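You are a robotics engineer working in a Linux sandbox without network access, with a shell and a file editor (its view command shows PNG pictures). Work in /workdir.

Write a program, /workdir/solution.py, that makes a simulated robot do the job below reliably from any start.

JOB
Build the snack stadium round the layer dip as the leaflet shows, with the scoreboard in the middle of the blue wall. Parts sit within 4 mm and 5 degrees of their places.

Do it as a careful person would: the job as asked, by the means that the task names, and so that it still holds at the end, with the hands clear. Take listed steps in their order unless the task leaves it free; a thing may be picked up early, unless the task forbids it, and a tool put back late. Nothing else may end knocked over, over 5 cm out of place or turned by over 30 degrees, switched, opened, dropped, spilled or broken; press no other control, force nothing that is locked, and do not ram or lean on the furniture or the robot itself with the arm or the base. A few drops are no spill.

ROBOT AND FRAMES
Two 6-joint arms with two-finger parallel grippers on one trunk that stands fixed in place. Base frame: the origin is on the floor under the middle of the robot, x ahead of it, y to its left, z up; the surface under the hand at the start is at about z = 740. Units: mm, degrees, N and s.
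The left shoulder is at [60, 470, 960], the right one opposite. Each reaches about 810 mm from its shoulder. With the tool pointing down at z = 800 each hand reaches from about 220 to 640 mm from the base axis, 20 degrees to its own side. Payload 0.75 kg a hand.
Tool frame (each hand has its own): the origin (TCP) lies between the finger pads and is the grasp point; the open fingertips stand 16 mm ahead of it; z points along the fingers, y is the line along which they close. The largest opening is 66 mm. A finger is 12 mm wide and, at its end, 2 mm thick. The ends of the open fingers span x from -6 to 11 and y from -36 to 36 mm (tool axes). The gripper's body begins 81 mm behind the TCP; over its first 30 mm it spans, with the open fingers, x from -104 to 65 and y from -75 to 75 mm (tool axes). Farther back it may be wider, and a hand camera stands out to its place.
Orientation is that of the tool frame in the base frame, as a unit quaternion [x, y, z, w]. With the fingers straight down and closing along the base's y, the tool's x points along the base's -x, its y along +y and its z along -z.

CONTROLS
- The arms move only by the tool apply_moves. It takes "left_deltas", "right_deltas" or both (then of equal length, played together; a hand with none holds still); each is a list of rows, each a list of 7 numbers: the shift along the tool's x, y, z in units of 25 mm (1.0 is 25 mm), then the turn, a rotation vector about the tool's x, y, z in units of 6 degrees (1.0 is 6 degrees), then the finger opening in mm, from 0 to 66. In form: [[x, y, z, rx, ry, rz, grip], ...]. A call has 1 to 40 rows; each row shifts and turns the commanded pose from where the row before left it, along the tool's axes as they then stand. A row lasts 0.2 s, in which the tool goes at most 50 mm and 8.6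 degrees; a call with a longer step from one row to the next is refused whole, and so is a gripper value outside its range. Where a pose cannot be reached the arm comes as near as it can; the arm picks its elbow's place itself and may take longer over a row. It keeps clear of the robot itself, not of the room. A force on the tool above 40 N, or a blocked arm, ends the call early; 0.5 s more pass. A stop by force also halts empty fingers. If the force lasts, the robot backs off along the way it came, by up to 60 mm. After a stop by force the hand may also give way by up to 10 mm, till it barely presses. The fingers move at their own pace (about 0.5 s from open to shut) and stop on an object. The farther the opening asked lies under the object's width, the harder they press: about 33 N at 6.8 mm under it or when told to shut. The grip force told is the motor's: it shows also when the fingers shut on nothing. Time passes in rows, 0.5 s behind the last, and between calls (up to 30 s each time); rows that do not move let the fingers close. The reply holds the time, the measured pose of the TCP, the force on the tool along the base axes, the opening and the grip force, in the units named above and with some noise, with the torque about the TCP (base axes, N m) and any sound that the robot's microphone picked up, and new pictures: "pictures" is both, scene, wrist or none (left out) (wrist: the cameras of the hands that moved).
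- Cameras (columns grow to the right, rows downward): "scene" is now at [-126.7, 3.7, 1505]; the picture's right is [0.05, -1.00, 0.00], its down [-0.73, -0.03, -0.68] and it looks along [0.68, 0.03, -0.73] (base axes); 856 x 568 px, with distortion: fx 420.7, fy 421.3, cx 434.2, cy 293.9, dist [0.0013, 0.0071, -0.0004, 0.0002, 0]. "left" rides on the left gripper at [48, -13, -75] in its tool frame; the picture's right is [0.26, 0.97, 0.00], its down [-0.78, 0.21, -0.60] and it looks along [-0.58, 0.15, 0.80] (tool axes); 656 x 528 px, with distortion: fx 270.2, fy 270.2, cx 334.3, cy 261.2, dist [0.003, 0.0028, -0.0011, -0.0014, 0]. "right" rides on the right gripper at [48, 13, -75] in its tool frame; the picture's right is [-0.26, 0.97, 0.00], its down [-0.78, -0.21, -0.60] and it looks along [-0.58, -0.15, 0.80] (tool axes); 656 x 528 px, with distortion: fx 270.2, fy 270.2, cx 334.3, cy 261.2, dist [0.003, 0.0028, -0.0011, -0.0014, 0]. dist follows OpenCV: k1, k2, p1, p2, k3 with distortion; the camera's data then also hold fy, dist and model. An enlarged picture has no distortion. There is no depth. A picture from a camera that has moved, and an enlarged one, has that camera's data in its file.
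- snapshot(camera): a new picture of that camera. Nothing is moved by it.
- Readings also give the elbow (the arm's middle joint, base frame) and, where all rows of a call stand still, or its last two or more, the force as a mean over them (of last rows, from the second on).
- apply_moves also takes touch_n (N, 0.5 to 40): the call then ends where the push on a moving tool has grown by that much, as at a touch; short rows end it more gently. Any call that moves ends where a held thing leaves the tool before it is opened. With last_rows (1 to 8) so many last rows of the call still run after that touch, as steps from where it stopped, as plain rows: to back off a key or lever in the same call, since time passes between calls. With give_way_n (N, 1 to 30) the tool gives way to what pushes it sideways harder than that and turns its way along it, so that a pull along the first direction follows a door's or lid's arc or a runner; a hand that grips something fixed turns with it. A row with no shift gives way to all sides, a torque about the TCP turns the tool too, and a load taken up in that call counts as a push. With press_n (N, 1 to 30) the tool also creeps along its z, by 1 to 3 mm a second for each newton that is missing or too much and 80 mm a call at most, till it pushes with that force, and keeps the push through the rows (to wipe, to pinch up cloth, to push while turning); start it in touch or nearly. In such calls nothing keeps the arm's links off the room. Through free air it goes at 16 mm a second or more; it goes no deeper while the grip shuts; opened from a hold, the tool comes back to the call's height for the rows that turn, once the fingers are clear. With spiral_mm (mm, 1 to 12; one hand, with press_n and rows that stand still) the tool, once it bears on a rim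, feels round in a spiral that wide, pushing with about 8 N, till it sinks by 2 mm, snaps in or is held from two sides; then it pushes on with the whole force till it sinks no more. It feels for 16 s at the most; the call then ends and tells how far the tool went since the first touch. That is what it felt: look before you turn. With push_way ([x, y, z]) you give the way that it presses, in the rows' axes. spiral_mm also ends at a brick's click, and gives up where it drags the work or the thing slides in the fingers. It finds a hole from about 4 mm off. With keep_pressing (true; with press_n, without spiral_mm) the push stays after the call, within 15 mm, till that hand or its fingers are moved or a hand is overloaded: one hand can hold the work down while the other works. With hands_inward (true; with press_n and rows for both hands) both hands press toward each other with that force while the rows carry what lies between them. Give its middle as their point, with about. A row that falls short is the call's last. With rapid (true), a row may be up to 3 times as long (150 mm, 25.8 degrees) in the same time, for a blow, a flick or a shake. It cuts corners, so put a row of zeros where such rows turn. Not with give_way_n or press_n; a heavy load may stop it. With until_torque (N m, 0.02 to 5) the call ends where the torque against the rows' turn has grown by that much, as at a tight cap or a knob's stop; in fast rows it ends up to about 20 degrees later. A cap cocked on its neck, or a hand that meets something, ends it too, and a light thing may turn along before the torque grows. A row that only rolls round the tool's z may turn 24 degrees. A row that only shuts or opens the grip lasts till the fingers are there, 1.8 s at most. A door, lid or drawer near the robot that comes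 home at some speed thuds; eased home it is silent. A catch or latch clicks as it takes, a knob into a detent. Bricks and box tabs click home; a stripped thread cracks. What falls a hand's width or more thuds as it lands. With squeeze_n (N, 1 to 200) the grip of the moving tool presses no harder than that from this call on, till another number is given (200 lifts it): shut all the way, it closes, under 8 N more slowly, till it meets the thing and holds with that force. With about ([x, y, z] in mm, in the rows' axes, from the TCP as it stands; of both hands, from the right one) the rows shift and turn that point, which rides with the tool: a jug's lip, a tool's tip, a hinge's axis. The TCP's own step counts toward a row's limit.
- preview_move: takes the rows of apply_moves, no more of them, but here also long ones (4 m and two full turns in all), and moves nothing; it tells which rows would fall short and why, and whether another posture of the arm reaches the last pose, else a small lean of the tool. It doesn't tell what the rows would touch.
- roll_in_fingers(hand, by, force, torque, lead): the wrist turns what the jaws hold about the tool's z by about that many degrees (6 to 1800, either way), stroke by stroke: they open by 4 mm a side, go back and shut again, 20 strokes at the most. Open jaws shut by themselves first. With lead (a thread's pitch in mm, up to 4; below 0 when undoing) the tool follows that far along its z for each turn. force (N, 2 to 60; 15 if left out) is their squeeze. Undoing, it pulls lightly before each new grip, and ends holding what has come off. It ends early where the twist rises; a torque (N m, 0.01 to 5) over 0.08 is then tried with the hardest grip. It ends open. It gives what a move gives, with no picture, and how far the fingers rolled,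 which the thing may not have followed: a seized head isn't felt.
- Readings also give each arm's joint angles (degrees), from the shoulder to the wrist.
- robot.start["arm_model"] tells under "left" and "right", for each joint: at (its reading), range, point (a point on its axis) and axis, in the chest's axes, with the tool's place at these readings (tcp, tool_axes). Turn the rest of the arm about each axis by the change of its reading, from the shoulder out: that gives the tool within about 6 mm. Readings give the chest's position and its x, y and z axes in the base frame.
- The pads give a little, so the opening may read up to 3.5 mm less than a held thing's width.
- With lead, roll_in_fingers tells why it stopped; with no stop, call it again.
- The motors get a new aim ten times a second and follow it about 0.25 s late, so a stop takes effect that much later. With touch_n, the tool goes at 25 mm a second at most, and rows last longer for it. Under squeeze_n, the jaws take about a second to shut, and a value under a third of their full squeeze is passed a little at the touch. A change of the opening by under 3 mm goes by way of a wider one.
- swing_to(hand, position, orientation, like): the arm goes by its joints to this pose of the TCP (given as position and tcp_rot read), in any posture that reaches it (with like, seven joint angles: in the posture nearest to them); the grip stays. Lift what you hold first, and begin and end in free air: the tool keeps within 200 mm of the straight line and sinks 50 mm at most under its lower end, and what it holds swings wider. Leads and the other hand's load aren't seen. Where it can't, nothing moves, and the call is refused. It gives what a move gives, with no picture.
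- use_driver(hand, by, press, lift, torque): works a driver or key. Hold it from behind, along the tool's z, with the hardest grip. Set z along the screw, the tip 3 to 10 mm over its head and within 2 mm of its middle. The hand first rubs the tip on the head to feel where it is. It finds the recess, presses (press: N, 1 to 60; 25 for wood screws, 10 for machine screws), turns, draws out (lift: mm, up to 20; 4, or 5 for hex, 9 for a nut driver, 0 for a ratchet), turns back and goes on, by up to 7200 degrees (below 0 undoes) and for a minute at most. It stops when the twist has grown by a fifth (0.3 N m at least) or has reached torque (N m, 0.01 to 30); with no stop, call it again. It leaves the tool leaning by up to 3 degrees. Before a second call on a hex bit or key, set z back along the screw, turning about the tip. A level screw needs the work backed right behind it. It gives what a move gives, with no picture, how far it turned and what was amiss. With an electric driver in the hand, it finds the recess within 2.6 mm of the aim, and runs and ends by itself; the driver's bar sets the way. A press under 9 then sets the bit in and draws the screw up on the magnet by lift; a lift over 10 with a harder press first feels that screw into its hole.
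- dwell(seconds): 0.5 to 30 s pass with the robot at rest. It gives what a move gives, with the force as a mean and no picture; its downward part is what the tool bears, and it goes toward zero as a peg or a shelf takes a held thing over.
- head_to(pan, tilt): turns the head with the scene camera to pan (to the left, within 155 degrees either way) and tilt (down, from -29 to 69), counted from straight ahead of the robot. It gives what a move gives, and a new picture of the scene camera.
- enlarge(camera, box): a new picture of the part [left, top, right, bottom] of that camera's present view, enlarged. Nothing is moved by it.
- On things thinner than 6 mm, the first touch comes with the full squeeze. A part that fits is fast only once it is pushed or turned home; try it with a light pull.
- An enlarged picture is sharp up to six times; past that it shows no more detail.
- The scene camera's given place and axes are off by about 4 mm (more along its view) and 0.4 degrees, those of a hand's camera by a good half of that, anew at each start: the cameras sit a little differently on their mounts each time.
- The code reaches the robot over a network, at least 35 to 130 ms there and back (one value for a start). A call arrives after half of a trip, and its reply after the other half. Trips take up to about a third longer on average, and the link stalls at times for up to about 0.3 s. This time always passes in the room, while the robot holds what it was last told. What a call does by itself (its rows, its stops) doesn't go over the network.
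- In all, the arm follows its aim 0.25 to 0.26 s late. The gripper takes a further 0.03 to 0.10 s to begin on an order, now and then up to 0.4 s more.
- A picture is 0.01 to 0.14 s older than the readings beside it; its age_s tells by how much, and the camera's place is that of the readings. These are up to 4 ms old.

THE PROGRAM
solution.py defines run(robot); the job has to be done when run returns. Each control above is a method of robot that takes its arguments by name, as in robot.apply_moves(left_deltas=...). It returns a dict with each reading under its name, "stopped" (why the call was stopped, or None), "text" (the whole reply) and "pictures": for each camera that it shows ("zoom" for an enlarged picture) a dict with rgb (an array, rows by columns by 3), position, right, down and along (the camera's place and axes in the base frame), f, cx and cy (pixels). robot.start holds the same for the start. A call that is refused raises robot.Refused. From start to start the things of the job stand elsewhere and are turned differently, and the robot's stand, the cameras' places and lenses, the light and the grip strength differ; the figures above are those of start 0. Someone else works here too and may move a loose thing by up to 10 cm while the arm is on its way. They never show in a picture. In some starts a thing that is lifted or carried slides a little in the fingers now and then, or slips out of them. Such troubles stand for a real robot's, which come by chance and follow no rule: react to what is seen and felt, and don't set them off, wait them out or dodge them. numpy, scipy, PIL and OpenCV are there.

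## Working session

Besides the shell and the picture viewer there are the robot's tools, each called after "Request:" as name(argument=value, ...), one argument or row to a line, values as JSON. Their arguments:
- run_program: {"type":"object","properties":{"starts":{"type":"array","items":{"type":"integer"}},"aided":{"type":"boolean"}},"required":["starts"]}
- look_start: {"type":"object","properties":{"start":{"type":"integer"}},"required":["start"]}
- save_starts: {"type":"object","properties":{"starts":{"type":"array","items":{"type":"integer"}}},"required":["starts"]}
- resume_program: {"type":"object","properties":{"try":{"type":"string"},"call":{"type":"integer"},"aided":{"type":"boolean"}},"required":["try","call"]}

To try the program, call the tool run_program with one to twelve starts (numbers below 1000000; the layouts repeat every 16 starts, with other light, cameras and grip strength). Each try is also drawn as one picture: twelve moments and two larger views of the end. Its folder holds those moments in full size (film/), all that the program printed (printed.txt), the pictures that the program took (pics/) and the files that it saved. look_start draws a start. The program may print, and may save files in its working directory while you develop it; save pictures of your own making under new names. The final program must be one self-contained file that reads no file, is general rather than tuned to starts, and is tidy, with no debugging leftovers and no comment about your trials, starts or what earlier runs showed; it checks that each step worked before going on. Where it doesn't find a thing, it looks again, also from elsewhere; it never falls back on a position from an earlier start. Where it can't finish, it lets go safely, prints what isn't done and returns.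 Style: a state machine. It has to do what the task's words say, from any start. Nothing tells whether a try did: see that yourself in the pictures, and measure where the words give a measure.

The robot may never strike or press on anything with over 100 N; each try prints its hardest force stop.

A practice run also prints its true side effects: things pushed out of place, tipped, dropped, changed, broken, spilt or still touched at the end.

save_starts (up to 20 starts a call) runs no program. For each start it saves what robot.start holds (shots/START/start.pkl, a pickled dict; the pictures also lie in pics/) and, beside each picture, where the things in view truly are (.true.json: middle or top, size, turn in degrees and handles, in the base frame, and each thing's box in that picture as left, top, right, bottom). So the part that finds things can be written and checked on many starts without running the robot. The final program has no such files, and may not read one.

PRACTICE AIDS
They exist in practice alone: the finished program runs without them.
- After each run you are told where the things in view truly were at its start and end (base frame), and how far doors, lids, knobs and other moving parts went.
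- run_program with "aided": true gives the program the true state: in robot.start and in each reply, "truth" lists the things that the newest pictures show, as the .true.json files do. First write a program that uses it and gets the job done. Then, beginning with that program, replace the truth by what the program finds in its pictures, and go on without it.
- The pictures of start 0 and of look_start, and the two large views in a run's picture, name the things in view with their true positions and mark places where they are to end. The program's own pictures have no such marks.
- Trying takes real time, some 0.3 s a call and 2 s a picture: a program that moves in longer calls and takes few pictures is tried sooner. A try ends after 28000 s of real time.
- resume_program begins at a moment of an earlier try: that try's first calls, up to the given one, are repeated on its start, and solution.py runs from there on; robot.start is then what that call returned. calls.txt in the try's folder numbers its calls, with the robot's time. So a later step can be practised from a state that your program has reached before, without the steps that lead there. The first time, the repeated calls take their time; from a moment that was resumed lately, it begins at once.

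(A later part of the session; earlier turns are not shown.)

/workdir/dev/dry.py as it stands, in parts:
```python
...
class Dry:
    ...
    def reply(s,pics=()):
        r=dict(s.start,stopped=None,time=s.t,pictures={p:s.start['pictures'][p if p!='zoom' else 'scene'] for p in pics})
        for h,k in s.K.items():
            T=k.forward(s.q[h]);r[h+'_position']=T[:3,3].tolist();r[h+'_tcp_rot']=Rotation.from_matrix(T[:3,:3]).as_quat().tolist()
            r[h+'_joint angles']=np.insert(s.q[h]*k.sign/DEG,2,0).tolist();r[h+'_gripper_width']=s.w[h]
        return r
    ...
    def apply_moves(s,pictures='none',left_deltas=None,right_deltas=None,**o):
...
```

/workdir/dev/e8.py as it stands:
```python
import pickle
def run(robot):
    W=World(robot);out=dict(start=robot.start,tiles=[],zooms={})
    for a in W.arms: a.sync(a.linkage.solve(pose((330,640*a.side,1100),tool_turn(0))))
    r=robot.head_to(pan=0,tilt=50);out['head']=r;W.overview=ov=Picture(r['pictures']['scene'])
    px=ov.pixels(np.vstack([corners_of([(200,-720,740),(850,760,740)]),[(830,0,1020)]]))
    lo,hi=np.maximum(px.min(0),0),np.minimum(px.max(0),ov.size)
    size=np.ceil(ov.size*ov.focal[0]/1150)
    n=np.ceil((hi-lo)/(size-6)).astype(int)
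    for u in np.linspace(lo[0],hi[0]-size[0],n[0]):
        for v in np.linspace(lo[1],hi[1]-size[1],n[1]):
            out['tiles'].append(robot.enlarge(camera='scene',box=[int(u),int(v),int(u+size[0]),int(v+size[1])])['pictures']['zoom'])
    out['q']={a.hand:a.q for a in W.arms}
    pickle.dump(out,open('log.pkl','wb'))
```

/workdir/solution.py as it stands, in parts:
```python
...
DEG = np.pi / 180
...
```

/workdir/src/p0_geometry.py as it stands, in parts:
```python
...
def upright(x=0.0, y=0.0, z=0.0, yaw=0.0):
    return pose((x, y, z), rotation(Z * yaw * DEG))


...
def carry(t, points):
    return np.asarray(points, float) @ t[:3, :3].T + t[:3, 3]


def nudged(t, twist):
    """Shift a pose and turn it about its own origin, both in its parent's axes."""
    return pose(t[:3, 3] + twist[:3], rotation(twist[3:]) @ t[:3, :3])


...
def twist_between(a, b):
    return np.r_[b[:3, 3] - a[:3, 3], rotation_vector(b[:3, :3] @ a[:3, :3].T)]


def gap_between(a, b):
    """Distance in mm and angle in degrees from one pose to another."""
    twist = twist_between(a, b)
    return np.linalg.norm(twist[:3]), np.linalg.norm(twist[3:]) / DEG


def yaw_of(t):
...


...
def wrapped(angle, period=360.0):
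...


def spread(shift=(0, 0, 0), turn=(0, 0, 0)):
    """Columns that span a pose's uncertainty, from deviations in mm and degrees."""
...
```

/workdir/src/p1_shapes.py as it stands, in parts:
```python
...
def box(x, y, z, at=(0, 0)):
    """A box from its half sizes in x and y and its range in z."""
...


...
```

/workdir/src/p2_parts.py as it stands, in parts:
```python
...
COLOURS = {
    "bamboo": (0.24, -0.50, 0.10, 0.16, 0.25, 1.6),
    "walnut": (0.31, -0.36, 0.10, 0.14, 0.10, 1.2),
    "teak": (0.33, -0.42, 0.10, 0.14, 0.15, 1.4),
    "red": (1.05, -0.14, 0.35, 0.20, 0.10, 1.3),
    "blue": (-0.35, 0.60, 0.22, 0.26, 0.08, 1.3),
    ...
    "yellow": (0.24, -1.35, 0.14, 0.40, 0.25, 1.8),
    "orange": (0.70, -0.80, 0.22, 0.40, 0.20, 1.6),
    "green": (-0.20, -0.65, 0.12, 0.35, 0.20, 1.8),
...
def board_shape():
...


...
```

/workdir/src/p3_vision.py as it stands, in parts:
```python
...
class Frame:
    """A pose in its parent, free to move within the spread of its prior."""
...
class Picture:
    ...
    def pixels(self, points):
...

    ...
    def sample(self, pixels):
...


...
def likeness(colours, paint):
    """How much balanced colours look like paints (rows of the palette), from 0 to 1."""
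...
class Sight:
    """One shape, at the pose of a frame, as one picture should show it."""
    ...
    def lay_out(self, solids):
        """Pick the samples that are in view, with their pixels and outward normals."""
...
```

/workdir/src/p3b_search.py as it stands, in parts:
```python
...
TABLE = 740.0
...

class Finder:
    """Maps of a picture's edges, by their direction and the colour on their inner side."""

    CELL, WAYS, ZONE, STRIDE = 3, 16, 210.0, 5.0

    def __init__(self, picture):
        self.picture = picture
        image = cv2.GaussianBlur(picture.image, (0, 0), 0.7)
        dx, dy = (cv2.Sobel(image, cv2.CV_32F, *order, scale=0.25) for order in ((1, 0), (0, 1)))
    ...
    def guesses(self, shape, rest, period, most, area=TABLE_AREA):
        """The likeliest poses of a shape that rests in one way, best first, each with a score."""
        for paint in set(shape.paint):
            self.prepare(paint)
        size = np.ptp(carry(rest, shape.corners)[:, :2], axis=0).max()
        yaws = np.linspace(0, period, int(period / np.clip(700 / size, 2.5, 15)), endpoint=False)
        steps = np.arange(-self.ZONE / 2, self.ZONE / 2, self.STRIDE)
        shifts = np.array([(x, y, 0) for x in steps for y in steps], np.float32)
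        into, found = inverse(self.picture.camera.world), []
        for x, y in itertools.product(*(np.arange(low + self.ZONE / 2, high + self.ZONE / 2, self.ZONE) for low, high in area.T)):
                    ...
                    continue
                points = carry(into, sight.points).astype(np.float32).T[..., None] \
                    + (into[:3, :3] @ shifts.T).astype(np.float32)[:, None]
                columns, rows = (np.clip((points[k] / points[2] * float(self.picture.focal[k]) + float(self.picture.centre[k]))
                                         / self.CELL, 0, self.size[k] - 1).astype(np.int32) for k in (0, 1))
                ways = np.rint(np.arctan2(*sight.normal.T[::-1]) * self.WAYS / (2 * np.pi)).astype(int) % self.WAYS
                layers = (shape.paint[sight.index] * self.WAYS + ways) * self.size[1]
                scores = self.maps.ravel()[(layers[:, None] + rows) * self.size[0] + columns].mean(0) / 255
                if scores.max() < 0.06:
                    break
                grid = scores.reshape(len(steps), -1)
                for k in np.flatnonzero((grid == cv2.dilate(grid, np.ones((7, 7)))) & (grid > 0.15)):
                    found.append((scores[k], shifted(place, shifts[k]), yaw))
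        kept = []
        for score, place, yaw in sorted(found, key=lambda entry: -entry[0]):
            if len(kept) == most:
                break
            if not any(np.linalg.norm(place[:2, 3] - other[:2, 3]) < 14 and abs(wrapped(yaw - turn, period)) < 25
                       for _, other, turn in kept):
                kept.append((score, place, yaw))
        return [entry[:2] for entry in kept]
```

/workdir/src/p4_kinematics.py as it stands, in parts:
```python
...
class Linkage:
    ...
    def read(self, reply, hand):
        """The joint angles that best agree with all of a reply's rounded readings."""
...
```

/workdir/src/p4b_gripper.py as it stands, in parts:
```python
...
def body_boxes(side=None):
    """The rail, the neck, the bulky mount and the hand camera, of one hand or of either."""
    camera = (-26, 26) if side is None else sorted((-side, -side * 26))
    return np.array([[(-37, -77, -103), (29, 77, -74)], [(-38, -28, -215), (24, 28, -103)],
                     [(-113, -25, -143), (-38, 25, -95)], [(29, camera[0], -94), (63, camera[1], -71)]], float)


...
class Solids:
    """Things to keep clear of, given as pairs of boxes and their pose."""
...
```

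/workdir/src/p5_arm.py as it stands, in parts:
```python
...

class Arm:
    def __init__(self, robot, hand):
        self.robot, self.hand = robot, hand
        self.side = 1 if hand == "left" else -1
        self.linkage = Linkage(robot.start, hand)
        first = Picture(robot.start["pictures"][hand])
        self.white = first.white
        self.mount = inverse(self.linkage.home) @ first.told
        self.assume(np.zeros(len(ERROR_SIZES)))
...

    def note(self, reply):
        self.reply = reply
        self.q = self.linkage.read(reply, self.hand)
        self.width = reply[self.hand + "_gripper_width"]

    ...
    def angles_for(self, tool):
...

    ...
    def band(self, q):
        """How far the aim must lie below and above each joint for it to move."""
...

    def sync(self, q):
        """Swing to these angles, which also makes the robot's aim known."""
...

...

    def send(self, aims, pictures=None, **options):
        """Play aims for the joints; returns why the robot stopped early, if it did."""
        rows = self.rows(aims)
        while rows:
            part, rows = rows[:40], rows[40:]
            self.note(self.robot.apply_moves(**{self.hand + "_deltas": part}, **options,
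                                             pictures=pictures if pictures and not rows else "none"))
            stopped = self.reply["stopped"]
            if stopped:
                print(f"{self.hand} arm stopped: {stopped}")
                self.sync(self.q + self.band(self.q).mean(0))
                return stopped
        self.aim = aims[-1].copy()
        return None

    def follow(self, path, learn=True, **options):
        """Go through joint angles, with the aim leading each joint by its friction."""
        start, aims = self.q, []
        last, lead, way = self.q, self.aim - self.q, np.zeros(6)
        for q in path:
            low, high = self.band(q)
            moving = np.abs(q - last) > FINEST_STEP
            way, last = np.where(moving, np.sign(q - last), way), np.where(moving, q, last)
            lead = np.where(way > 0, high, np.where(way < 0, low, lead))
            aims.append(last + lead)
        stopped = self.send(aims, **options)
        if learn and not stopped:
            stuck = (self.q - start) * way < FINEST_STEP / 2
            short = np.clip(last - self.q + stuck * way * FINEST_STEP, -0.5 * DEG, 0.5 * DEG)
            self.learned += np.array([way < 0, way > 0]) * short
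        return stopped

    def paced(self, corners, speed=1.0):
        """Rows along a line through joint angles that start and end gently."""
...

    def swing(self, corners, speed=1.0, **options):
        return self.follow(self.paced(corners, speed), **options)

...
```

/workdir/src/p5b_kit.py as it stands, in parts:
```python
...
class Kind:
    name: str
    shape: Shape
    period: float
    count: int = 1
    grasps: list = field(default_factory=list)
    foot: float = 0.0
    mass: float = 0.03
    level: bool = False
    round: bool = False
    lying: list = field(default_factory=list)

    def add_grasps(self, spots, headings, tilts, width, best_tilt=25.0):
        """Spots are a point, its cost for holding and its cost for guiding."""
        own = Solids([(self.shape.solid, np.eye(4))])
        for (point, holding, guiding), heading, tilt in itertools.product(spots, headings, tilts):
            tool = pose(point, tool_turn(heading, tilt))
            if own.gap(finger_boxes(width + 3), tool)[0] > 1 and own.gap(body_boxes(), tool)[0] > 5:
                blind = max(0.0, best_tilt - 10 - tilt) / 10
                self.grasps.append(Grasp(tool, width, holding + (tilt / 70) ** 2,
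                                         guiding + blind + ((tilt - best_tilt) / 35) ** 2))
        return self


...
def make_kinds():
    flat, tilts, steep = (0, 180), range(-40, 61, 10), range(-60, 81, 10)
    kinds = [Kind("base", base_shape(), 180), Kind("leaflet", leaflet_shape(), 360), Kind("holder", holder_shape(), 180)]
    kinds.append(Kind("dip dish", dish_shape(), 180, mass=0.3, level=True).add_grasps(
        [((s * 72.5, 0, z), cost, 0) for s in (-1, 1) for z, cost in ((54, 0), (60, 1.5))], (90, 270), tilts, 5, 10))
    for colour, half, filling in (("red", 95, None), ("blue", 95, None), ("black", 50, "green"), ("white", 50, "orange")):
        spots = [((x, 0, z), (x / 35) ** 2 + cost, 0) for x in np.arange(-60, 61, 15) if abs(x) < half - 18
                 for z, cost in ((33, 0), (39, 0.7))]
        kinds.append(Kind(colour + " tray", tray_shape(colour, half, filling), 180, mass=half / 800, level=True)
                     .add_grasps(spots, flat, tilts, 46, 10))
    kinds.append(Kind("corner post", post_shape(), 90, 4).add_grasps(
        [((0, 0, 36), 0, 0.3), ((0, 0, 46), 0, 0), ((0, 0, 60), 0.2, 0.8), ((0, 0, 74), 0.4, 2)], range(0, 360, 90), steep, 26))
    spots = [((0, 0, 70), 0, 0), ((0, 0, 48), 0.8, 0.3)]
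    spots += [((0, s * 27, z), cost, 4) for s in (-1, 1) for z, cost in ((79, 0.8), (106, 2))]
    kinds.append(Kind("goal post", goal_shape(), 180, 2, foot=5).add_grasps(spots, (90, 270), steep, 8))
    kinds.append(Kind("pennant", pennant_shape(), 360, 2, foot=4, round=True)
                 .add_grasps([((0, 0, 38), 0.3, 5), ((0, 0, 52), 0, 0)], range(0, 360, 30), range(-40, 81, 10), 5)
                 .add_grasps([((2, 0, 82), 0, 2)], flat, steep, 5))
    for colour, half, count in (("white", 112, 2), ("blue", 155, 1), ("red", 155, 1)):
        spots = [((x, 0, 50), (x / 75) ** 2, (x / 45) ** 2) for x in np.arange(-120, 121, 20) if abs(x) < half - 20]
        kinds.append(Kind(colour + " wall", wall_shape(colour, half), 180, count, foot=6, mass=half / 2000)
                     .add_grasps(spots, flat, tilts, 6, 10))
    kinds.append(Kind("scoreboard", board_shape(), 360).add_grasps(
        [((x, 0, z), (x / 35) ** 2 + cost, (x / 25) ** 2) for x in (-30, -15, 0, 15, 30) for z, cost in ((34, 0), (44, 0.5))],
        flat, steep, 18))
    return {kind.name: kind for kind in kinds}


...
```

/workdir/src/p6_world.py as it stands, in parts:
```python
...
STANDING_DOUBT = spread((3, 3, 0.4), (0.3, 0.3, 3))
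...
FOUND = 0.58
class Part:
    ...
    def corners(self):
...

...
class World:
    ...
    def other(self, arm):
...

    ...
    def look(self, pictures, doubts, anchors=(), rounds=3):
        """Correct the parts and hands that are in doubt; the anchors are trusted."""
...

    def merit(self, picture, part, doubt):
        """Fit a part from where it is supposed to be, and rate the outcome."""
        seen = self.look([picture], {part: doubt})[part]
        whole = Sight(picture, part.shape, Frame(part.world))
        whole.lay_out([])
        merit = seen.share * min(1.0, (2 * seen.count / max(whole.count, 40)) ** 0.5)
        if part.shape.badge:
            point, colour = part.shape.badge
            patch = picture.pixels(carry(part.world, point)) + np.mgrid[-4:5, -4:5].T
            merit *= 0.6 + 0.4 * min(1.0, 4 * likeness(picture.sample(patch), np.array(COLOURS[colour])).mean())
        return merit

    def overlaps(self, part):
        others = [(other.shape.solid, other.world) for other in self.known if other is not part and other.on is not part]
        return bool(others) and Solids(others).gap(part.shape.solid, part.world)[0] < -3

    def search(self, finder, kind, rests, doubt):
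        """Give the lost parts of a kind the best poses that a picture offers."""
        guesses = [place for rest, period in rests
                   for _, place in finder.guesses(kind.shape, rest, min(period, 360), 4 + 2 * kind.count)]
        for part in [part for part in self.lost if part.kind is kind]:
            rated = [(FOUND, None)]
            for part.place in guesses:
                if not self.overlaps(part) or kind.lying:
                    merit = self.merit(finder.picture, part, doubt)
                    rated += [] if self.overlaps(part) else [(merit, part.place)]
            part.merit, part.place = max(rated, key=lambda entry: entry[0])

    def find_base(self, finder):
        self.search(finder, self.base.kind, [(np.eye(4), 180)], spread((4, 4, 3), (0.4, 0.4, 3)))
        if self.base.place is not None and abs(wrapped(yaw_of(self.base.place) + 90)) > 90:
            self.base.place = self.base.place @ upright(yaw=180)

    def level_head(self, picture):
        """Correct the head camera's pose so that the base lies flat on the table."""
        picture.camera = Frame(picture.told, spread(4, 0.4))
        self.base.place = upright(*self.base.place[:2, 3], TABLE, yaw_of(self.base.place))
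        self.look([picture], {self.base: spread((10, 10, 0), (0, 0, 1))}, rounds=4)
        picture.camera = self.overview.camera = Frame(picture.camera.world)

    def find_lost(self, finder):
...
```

View /workdir/v/s.jpg

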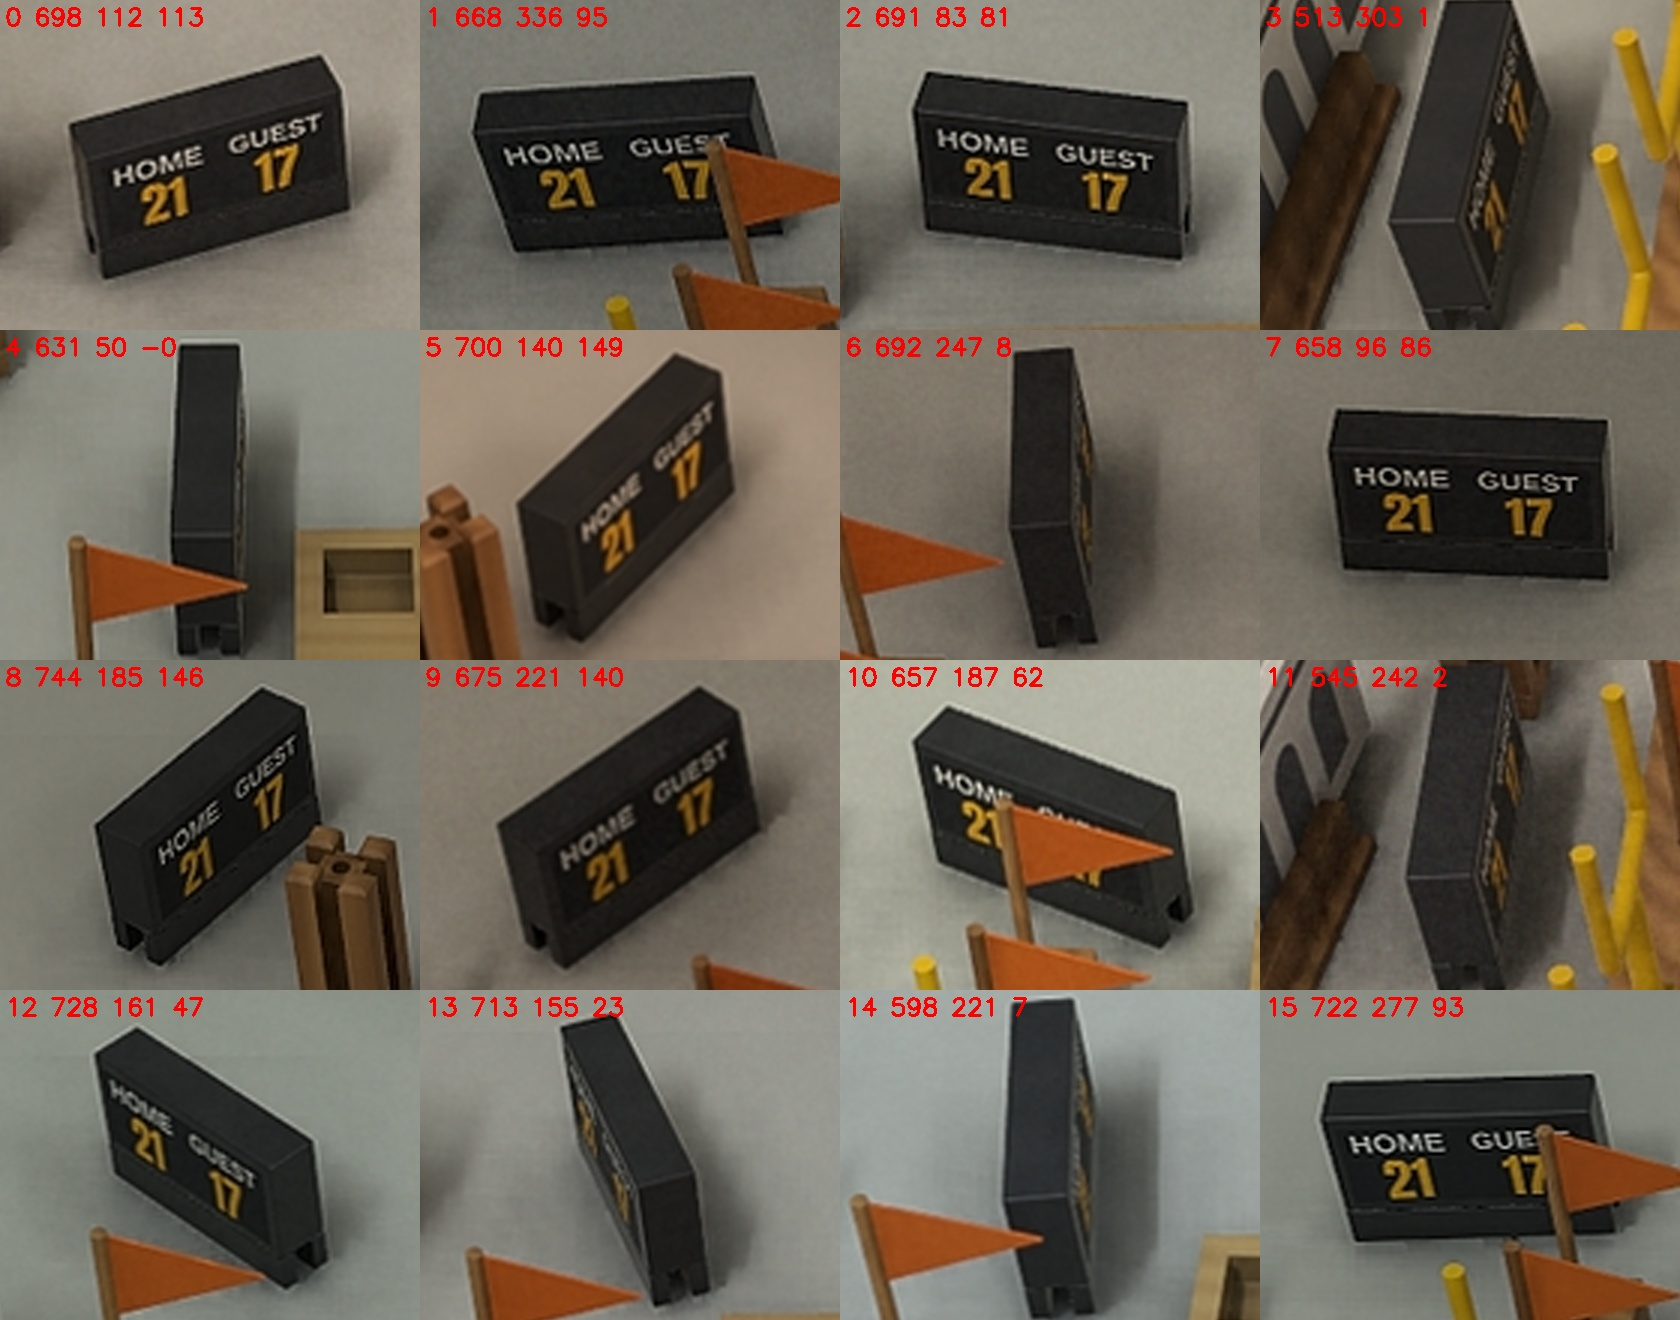

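```bash
cd /workdir/dev; export OMP_NUM_THREADS=1; python3 - <<'E'
def sub(f,a,b):
    s=open(f).read();assert a in s,(f,a);open(f,'w').write(s.replace(a,b))
sub('../src/p3b_search.py','scores.max() < 0.06','scores.max() < 0.015')
sub('../src/p2_parts.py','"orange": (0.70, -0.80, 0.22, 0.40, 0.20, 1.6)','"orange": (0.70, -0.86, 0.18, 0.32, 0.20, 1.6)')
sub('../src/p5b_kit.py','''    lying: list = field(default_factory=list)
''','''    lying: list = field(default_factory=list)
    beside: list = field(default_factory=list)
''')
sub('../src/p5b_kit.py','''Kind("scoreboard", board_shape(), 360)''','''Kind("scoreboard", board_shape(), 180)''')
sub('../src/p5b_kit.py','''    return {kind.name: kind for kind in kinds}
''','''    kinds = {kind.name: kind for kind in kinds}
    for name, sockets in (("goal post", (-98, -2)), ("pennant", (65, 115))):
        kinds[name].beside = [("holder", upright(yaw=turn) @ upright(x, 0, kinds[name].foot, -90))
                              for x in sockets for turn in (0, 180)]
    for colour in ("white", "blue", "red"):
        kinds[colour + " wall"].beside = [("wall", upright(y=y)) for y in (-72, -36, 36, 72)]
    return kinds
''')
s=open('../src/p6_world.py').read()
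i=s.index('    def merit(')
s=s[:i]+'''    def merit(self, picture, part, doubt):
        """Fit a part from where it is supposed to be, and rate the outcome."""
        seen = self.look([picture], {part: doubt})[part]
        whole = Sight(picture, part.shape, Frame(part.world))
        whole.lay_out([])
        merit = seen.share * min(1.0, (2 * seen.count / max(whole.count, 40)) ** 0.5)
        if part.shape.badge:
            point, colour = part.shape.badge
            patch = picture.pixels(carry(part.world, point)) + np.mgrid[-4:5, -4:5].T
            merit *= 0.6 + 0.4 * min(1.0, 4 * (likeness(picture.sample(patch), np.array(COLOURS[colour])) > 0.6).mean())
        return merit

    def overlaps(self, part):
        others = [(other.shape.solid, other.world) for other in self.known if other is not part and other.on is not part]
        return bool(others) and Solids(others).gap(part.shape.solid, part.world)[0] < -3

    def choose(self, picture, part, guesses, doubt):
        """Give a part the best of some guessed poses, or none if the picture bears none out."""
        rated = [(FOUND, None)]
        for part.place in guesses:
            if not self.overlaps(part):
                merit = self.merit(picture, part, doubt)
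                rated += [] if self.overlaps(part) else [(merit, part.place)]
        part.merit, part.place = max(rated, key=lambda entry: entry[0])

    def find_base(self, finder):
        guesses = finder.guesses(self.base.shape, np.eye(4), 180, 4)
        self.choose(finder.picture, self.base, guesses, spread((4, 4, 3), (0.4, 0.4, 3)))
        if self.base.place is not None:
            self.base.place = upright(*self.base.place[:2, 3], TABLE, wrapped(yaw_of(self.base.place) + 90, 180) - 90)

    def level_head(self, picture):
        """Correct the head camera's pose so that the base lies flat on the table."""
        picture.camera = Frame(picture.told, spread(4, 0.4))
        self.look([picture], {self.base: spread((10, 10, 0), (0, 0, 1))}, rounds=4)
        picture.camera = self.overview.camera = Frame(picture.camera.world)

    def find_lost(self, finder):
        """Search for the lost parts; a second pass also tries the places that their neighbours suggest."""
        wanted = self.lost
        guesses = {kind: finder.guesses(kind.shape, upright(z=kind.foot), kind.period, 3 + 2 * kind.count)
                   for kind in dict.fromkeys(part.kind for part in wanted)}
        for part in wanted:
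            self.choose(finder.picture, part, guesses[part.kind], STANDING_DOUBT)
        for part in wanted:
            if part.kind.beside or part.place is None:
                hints = [other.world @ offset for other in self.known for word, offset in part.kind.beside
                         if word in other.name and other is not part and other.on is None]
                self.choose(finder.picture, part, hints + guesses[part.kind], STANDING_DOUBT)


'''
open('../src/p6_world.py','w').write(s)
sub('../src/p3b_search.py','return [entry[:2] for entry in kept]','return [place for _, place, _ in kept]')
sub('../src/p3b_search.py','best first, each with a score.','best first.')
E
(python3 c2.py 0 1 2 3 4 5 6 7 > o1 2>&1 &  python3 c2.py 8 9 10 11 12 13 14 15 > o2 2>&1; wait); cat o1 o2 | sed -E 's/(base|leaflet|dipdish|redtray|bluetra|cornerp|scorebo):0\.[6-9][0-9](\/[0-6])? ?//g'
```

```text
0 41 holder:0.73 blacktr:0.70/2 whitetr:0.81/1 goalpos:0.84/4 goalpos:0.84/99 pennant:0.86/1 pennant:0.76/50 whitewa:0.84/4 whitewa:0.82/2 bluewal:0.83/1 redwall:0.89/1 
1 41 holder:0.88 blacktr:0.75/2 whitetr:0.76/1 goalpos:0.90/4 goalpos:0.90/99 pennant:0.85/1 pennant:0.73/50 whitewa:0.99/2 whitewa:0.81/2 bluewal:0.98/1 redwall:0.99/1 
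2 43 base:1.00/0 holder:0.81 blacktr:0.71/3 white tray:LOST goalpos:0.88/3 goalpos:0.87/98 pennant:0.88/1 pennant:0.75/49 whitewa:0.99/1 whitewa:0.82/1 bluewal:0.98/1 redwall:0.99/1 
3 42 holder:0.84 blacktr:0.72/2 whitetr:0.79/2 goalpos:0.85/101 goalpos:0.85/6 pennant:0.86/1 pennant:0.71/51 whitewa:0.99/3 whitewa:0.82/3 bluewal:0.98/4 redwall:0.99/4 
4 43 holder:0.65 blacktr:0.75/6 whitetr:0.76/4 goalpos:0.86/96 goalpos:0.82/1 pennant:0.80/4 pennant:0.76/48 whitewa:0.87/2 whitewa:0.81/2 bluewal:0.80/3 redwall:0.89/2 
5 39 holder:0.74 blacktr:0.69/2 whitetr:0.80/2 goalpos:0.85/3 goalpos:0.84/98 pennant:0.88/2 pennant:0.73/49 whitewa:0.97/1 whitewa:0.80/2 bluewal:0.97/1 redwall:0.98/1 
6 41 holder:0.88 blacktr:0.76/4 whitetr:0.72/2 goalpos:0.90/97 goalpos:0.89/2 pennant:0.83/3 pennant:0.75/48 whitewa:0.98/2 whitewa:0.76/1 bluewal:0.98/2 redwall:0.98/3 
7 42 base:1.00/0 holder:0.69 blacktr:0.78/1 whitetr:0.68/1 goalpos:0.88/4 goalpos:0.86/99 pennant:0.90/2 pennant:0.69/49 whitewa:0.80/2 whitewa:0.79/2 bluewal:0.98/2 redwall:0.99/1 
8 40 holder:0.89 blacktr:0.73/2 whitetr:0.72/1 goalpos:0.92/99 goalpos:0.91/4 pennant:0.85/1 pennant:0.78/49 whitewa:0.83/2 whitewa:0.82/1 bluewal:0.84/1 redwall:0.98/1 
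9 43 holder:0.80 blacktr:0.71/2 whitetr:0.79/2 goalpos:0.84/4 goalpos:0.83/100 pennant:0.74/50 pennant:0.75/0 whitewa:0.81/2 whitewa:0.80/3 bluewal:0.97/3 redwall:0.98/2 
10 41 holder:0.82 blacktr:0.80/2 whitetr:0.75/2 goalpos:0.86/100 goalpos:0.85/5 pennant:0.88/0 pennant:0.65/50 whitewa:0.99/3 whitewa:0.83/4 bluewal:0.99/4 redwall:0.99/3 
11 42 base:1.00/0 holder:0.73 blacktr:0.76/3 whitetr:0.75/1 goalpos:0.86/99 goalpos:0.85/4 pennant:0.86/1 pennant:0.74/49 whitewa:0.98/1 whitewa:0.80/1 bluewal:0.98/2 redwall:0.98/1 
12 43 base:1.00/0 holder:0.74 blacktr:0.77/4 whitetr:0.80/3 goalpos:0.91/97 goalpos:0.87/1 pennant:0.90/3 pennant:0.72/47 whitewa:0.81/1 whitewa:0.81/2 bluewal:0.98/2 redwall:0.98/3 
13 44 holder:0.72 blacktr:0.72/2 whitetr:0.74/2 goalpos:0.85/6 goalpos:0.85/101 pennant:0.87/1 pennant:0.74/51 whitewa:0.99/3 whitewa:0.83/3 bluewal:0.99/3 redwall:0.99/4 
14 39 base:1.00/0 holder:0.85 blacktr:0.74/2 whitetr:0.70/2 goalpos:0.84/3 goalpos:0.84/98 pennant:0.90/2 pennant:0.79/49 whitewa:0.99/0 whitewa:0.83/1 bluewal:0.97/1 redwall:0.97/1 
15 41 holder:0.80 blacktr:0.72/3 whitetr:0.70/1 goalpos:0.92/4 goalpos:0.89/100 pennant:0.86/1 pennant:0.68/49 whitewa:1.00/2 whitewa:0.82/2 bluewal:0.99/2 redwall:0.99/2 
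```

```bash
cd /workdir/dev; cat > ed.py <<'E'
def sub(f,a,b):
    import glob
    f=glob.glob(f'/workdir/src/{f}*.py')[0] if '/' not in f else f
    s=open(f).read();assert s.count(a)==1,(f,s.count(a),a);open(f,'w').write(s.replace(a,b))
E
python3 - <<'E'
from ed import sub
sub('p3b','''            if not any(np.linalg.norm(place[:2, 3] - other[:2, 3]) < 14 and abs(wrapped(yaw - turn, period)) < 25
                       for _, other, turn in kept):
                kept.append((score, place, yaw))
''','''            known = any(np.linalg.norm(place[:2, 3] - other[:2, 3]) < 14 and abs(wrapped(yaw - turn, period)) < 25
                        for _, other, turn in kept)
            if not known and badge_shown(self.picture, shape, place) > 0:
                kept.append((score, place, yaw))
''')
sub('p3b','''class Finder:''','''def badge_shown(picture, shape, place):
    """How clearly a picture shows the shape's badge, from 0 to 1."""
    if not shape.badge:
        return 1.0
    point, colour = shape.badge
    patch = picture.sample(picture.pixels(carry(place, point)) + np.mgrid[-4:5, -4:5].T)
    return min(1.0, 4 * (likeness(patch, np.array(COLOURS[colour])) > 0.6).mean())


class Finder:''')
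sub('p6','''        merit = seen.share * min(1.0, (2 * seen.count / max(whole.count, 40)) ** 0.5)
        if part.shape.badge:
            point, colour = part.shape.badge
            patch = picture.pixels(carry(part.world, point)) + np.mgrid[-4:5, -4:5].T
            merit *= 0.6 + 0.4 * min(1.0, 4 * (likeness(picture.sample(patch), np.array(COLOURS[colour])) > 0.6).mean())
        return merit
''','''        in_view = min(1.0, (2 * seen.count / max(whole.count, 40)) ** 0.5)
        return seen.share * in_view * (0.6 + 0.4 * badge_shown(picture, part.shape, part.world))
''')
sub('p6','3 + 2 * kind.count','4 + 2 * kind.count')
sub('p6','''    def note(self, reply):''','''    def cargo(self, arm):
        return next((part for part in self.parts if part.on is arm), None)

    def things(self, without=()):
        return [(part.shape.solid, part.world) for part in self.known if part not in without]

    def room(self):
        """The table, the wall behind it, the robot's stand, and what lies beyond the table's free stretch."""
        x, y = (TABLE_AREA.mean(0) if self.base.place is None else self.base.place[:2, 3])
        blocks = [box(2000, 2000, (0, TABLE)), box(300, 2000, (0, 2000), (x + 690, 0)), box(300, 2000, (0, 860), (-105, 0))]
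        for arm in self.arms:
            blocks += [box(110, 110, (0, 1010), arm.linkage.shoulder[:2]),
                       box(2000, 300, (0, TABLE + 260), (0, y + 1050 * arm.side))]
        return [(np.array(blocks), np.eye(4))]

    @property
    def headroom(self):
        """The height above which a hand passes over all parts."""
        tops = [part.corners[:, 2].max() for part in self.known if part.kind.grasps and part.on not in self.arms]
        return max([TABLE + 110, *tops]) + 22

    def note(self, reply):''')
sub('p6','''        others = [(other.shape.solid, other.world) for other in self.known if other is not part and other.on is not part]
''','''        others = self.things([part, *(other for other in self.known if other.on is part)])
''')
sub('p4b','''[(-38, -28, -215), (24, 28, -103)],
                     [(-113, -25, -143), (-38, 25, -95)], [(29, camera[0], -94), (63, camera[1], -71)]], float)''','''[(-38, -28, -175), (24, 28, -103)],
                     [(-38, -42, -232), (34, 42, -175)], [(-113, -25, -143), (-38, 25, -95)],
                     [(29, camera[0], -94), (63, camera[1], -71)]], float)''')
sub('p4b','The rail, the neck, the bulky','The rail, the neck, the wrist, the bulky')
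sub('p5_','''            stopped = self.reply["stopped"]
            if stopped:
                print(f"{self.hand} arm stopped: {stopped}")
                self.sync(self.q + self.band(self.q).mean(0))
                return stopped
        self.aim = aims[-1].copy()
        return None
''','''            if self.reply["stopped"]:
                self.aim = None
                raise Setback(f"the {self.hand} arm stopped: {self.reply['stopped']}")
        self.aim = aims[-1].copy()

    def set_grip(self, opening):
        self.grip = opening
        self.send([self.aim] * 2)

    def relax(self):
        """Stop pressing, without moving."""
        self.send([self.q + self.band(self.q).mean(0)])
''')
sub('p5_','''"""Play aims for the joints; returns why the robot stopped early, if it did."""''','''"""Play aims for the joints; after an early stop the robot's aim is unknown."""''')
sub('p5_','def send(self, aims, pictures=None, **options):','def send(self, aims):')
sub('p5_','''            self.note(self.robot.apply_moves(**{self.hand + "_deltas": part}, **options,
                                             pictures=pictures if pictures and not rows else "none"))
''','''            self.note(self.robot.apply_moves(**{self.hand + "_deltas": part}))
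''')
sub('p5_','def follow(self, path, learn=True, **options):','def follow(self, path, learn=True):')
sub('p5_','''        stopped = self.send(aims, **options)
        if learn and not stopped:
''','''        self.send(aims)
        if learn:
''')
sub('p5_','''            self.learned += np.array([way < 0, way > 0]) * short
        return stopped
''','''            self.learned = np.clip(self.learned + np.array([way < 0, way > 0]) * short, -1.2 * DEG, 1.2 * DEG)
''')
s=open('../src/p5_arm.py').read()
s=s[:s.index('    def swing(self')]+'''    def swing(self, corners, speed=1.0):
        if not np.isfinite(corners).all():
            raise Setback(f"the {self.hand} arm cannot reach that far")
        self.follow(self.paced(corners, speed))

    def line(self, *tools, speed=0.3):
        """Go through poses in straight lines."""
        path = []
        for start, end in zip((self.world, *tools), tools):
            twist = twist_between(start, end)
            count = int(np.linalg.norm(twist[:3]) / 15) + 1
            path += [self.angles_for(nudged(start, twist * k / count)) for k in range(1, count + 1)]
        self.swing(path, speed)

    def settle(self, tool, tolerance, tries=3):
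        """Correct in free air till the tool is within a tolerance, in mm and degrees."""
        for _ in range(tries):
            if max(gap_between(self.world, tool)) > tolerance:
                self.line(tool, speed=0.2)


'''
s=s.replace('''class Arm:''','''class Setback(Exception):
    """A step did not work out."""


class Arm:''')
open('../src/p5_arm.py','w').write(s)
E
grep -n "pictures" e8.py e7.py | head; grep -h -m3 "apply_moves" ../runs/008_start0/calls.txt | cut -c1-300
```

```text
e8.py:5:    r=robot.head_to(pan=0,tilt=50);out['head']=r;W.overview=ov=Picture(r['pictures']['scene'])
e8.py:12:            out['tiles'].append(robot.enlarge(camera='scene',box=[int(u),int(v),int(u+size[0]),int(v+size[1])])['pictures']['zoom'])
e7.py:20:                    a.note(robot.apply_moves(**{a.hand+'_deltas':rows},pictures='none',**o));rec(tag,a)
5 10.1 s apply_moves
6 10.8 s apply_moves
7 14.3 s apply_moves
```

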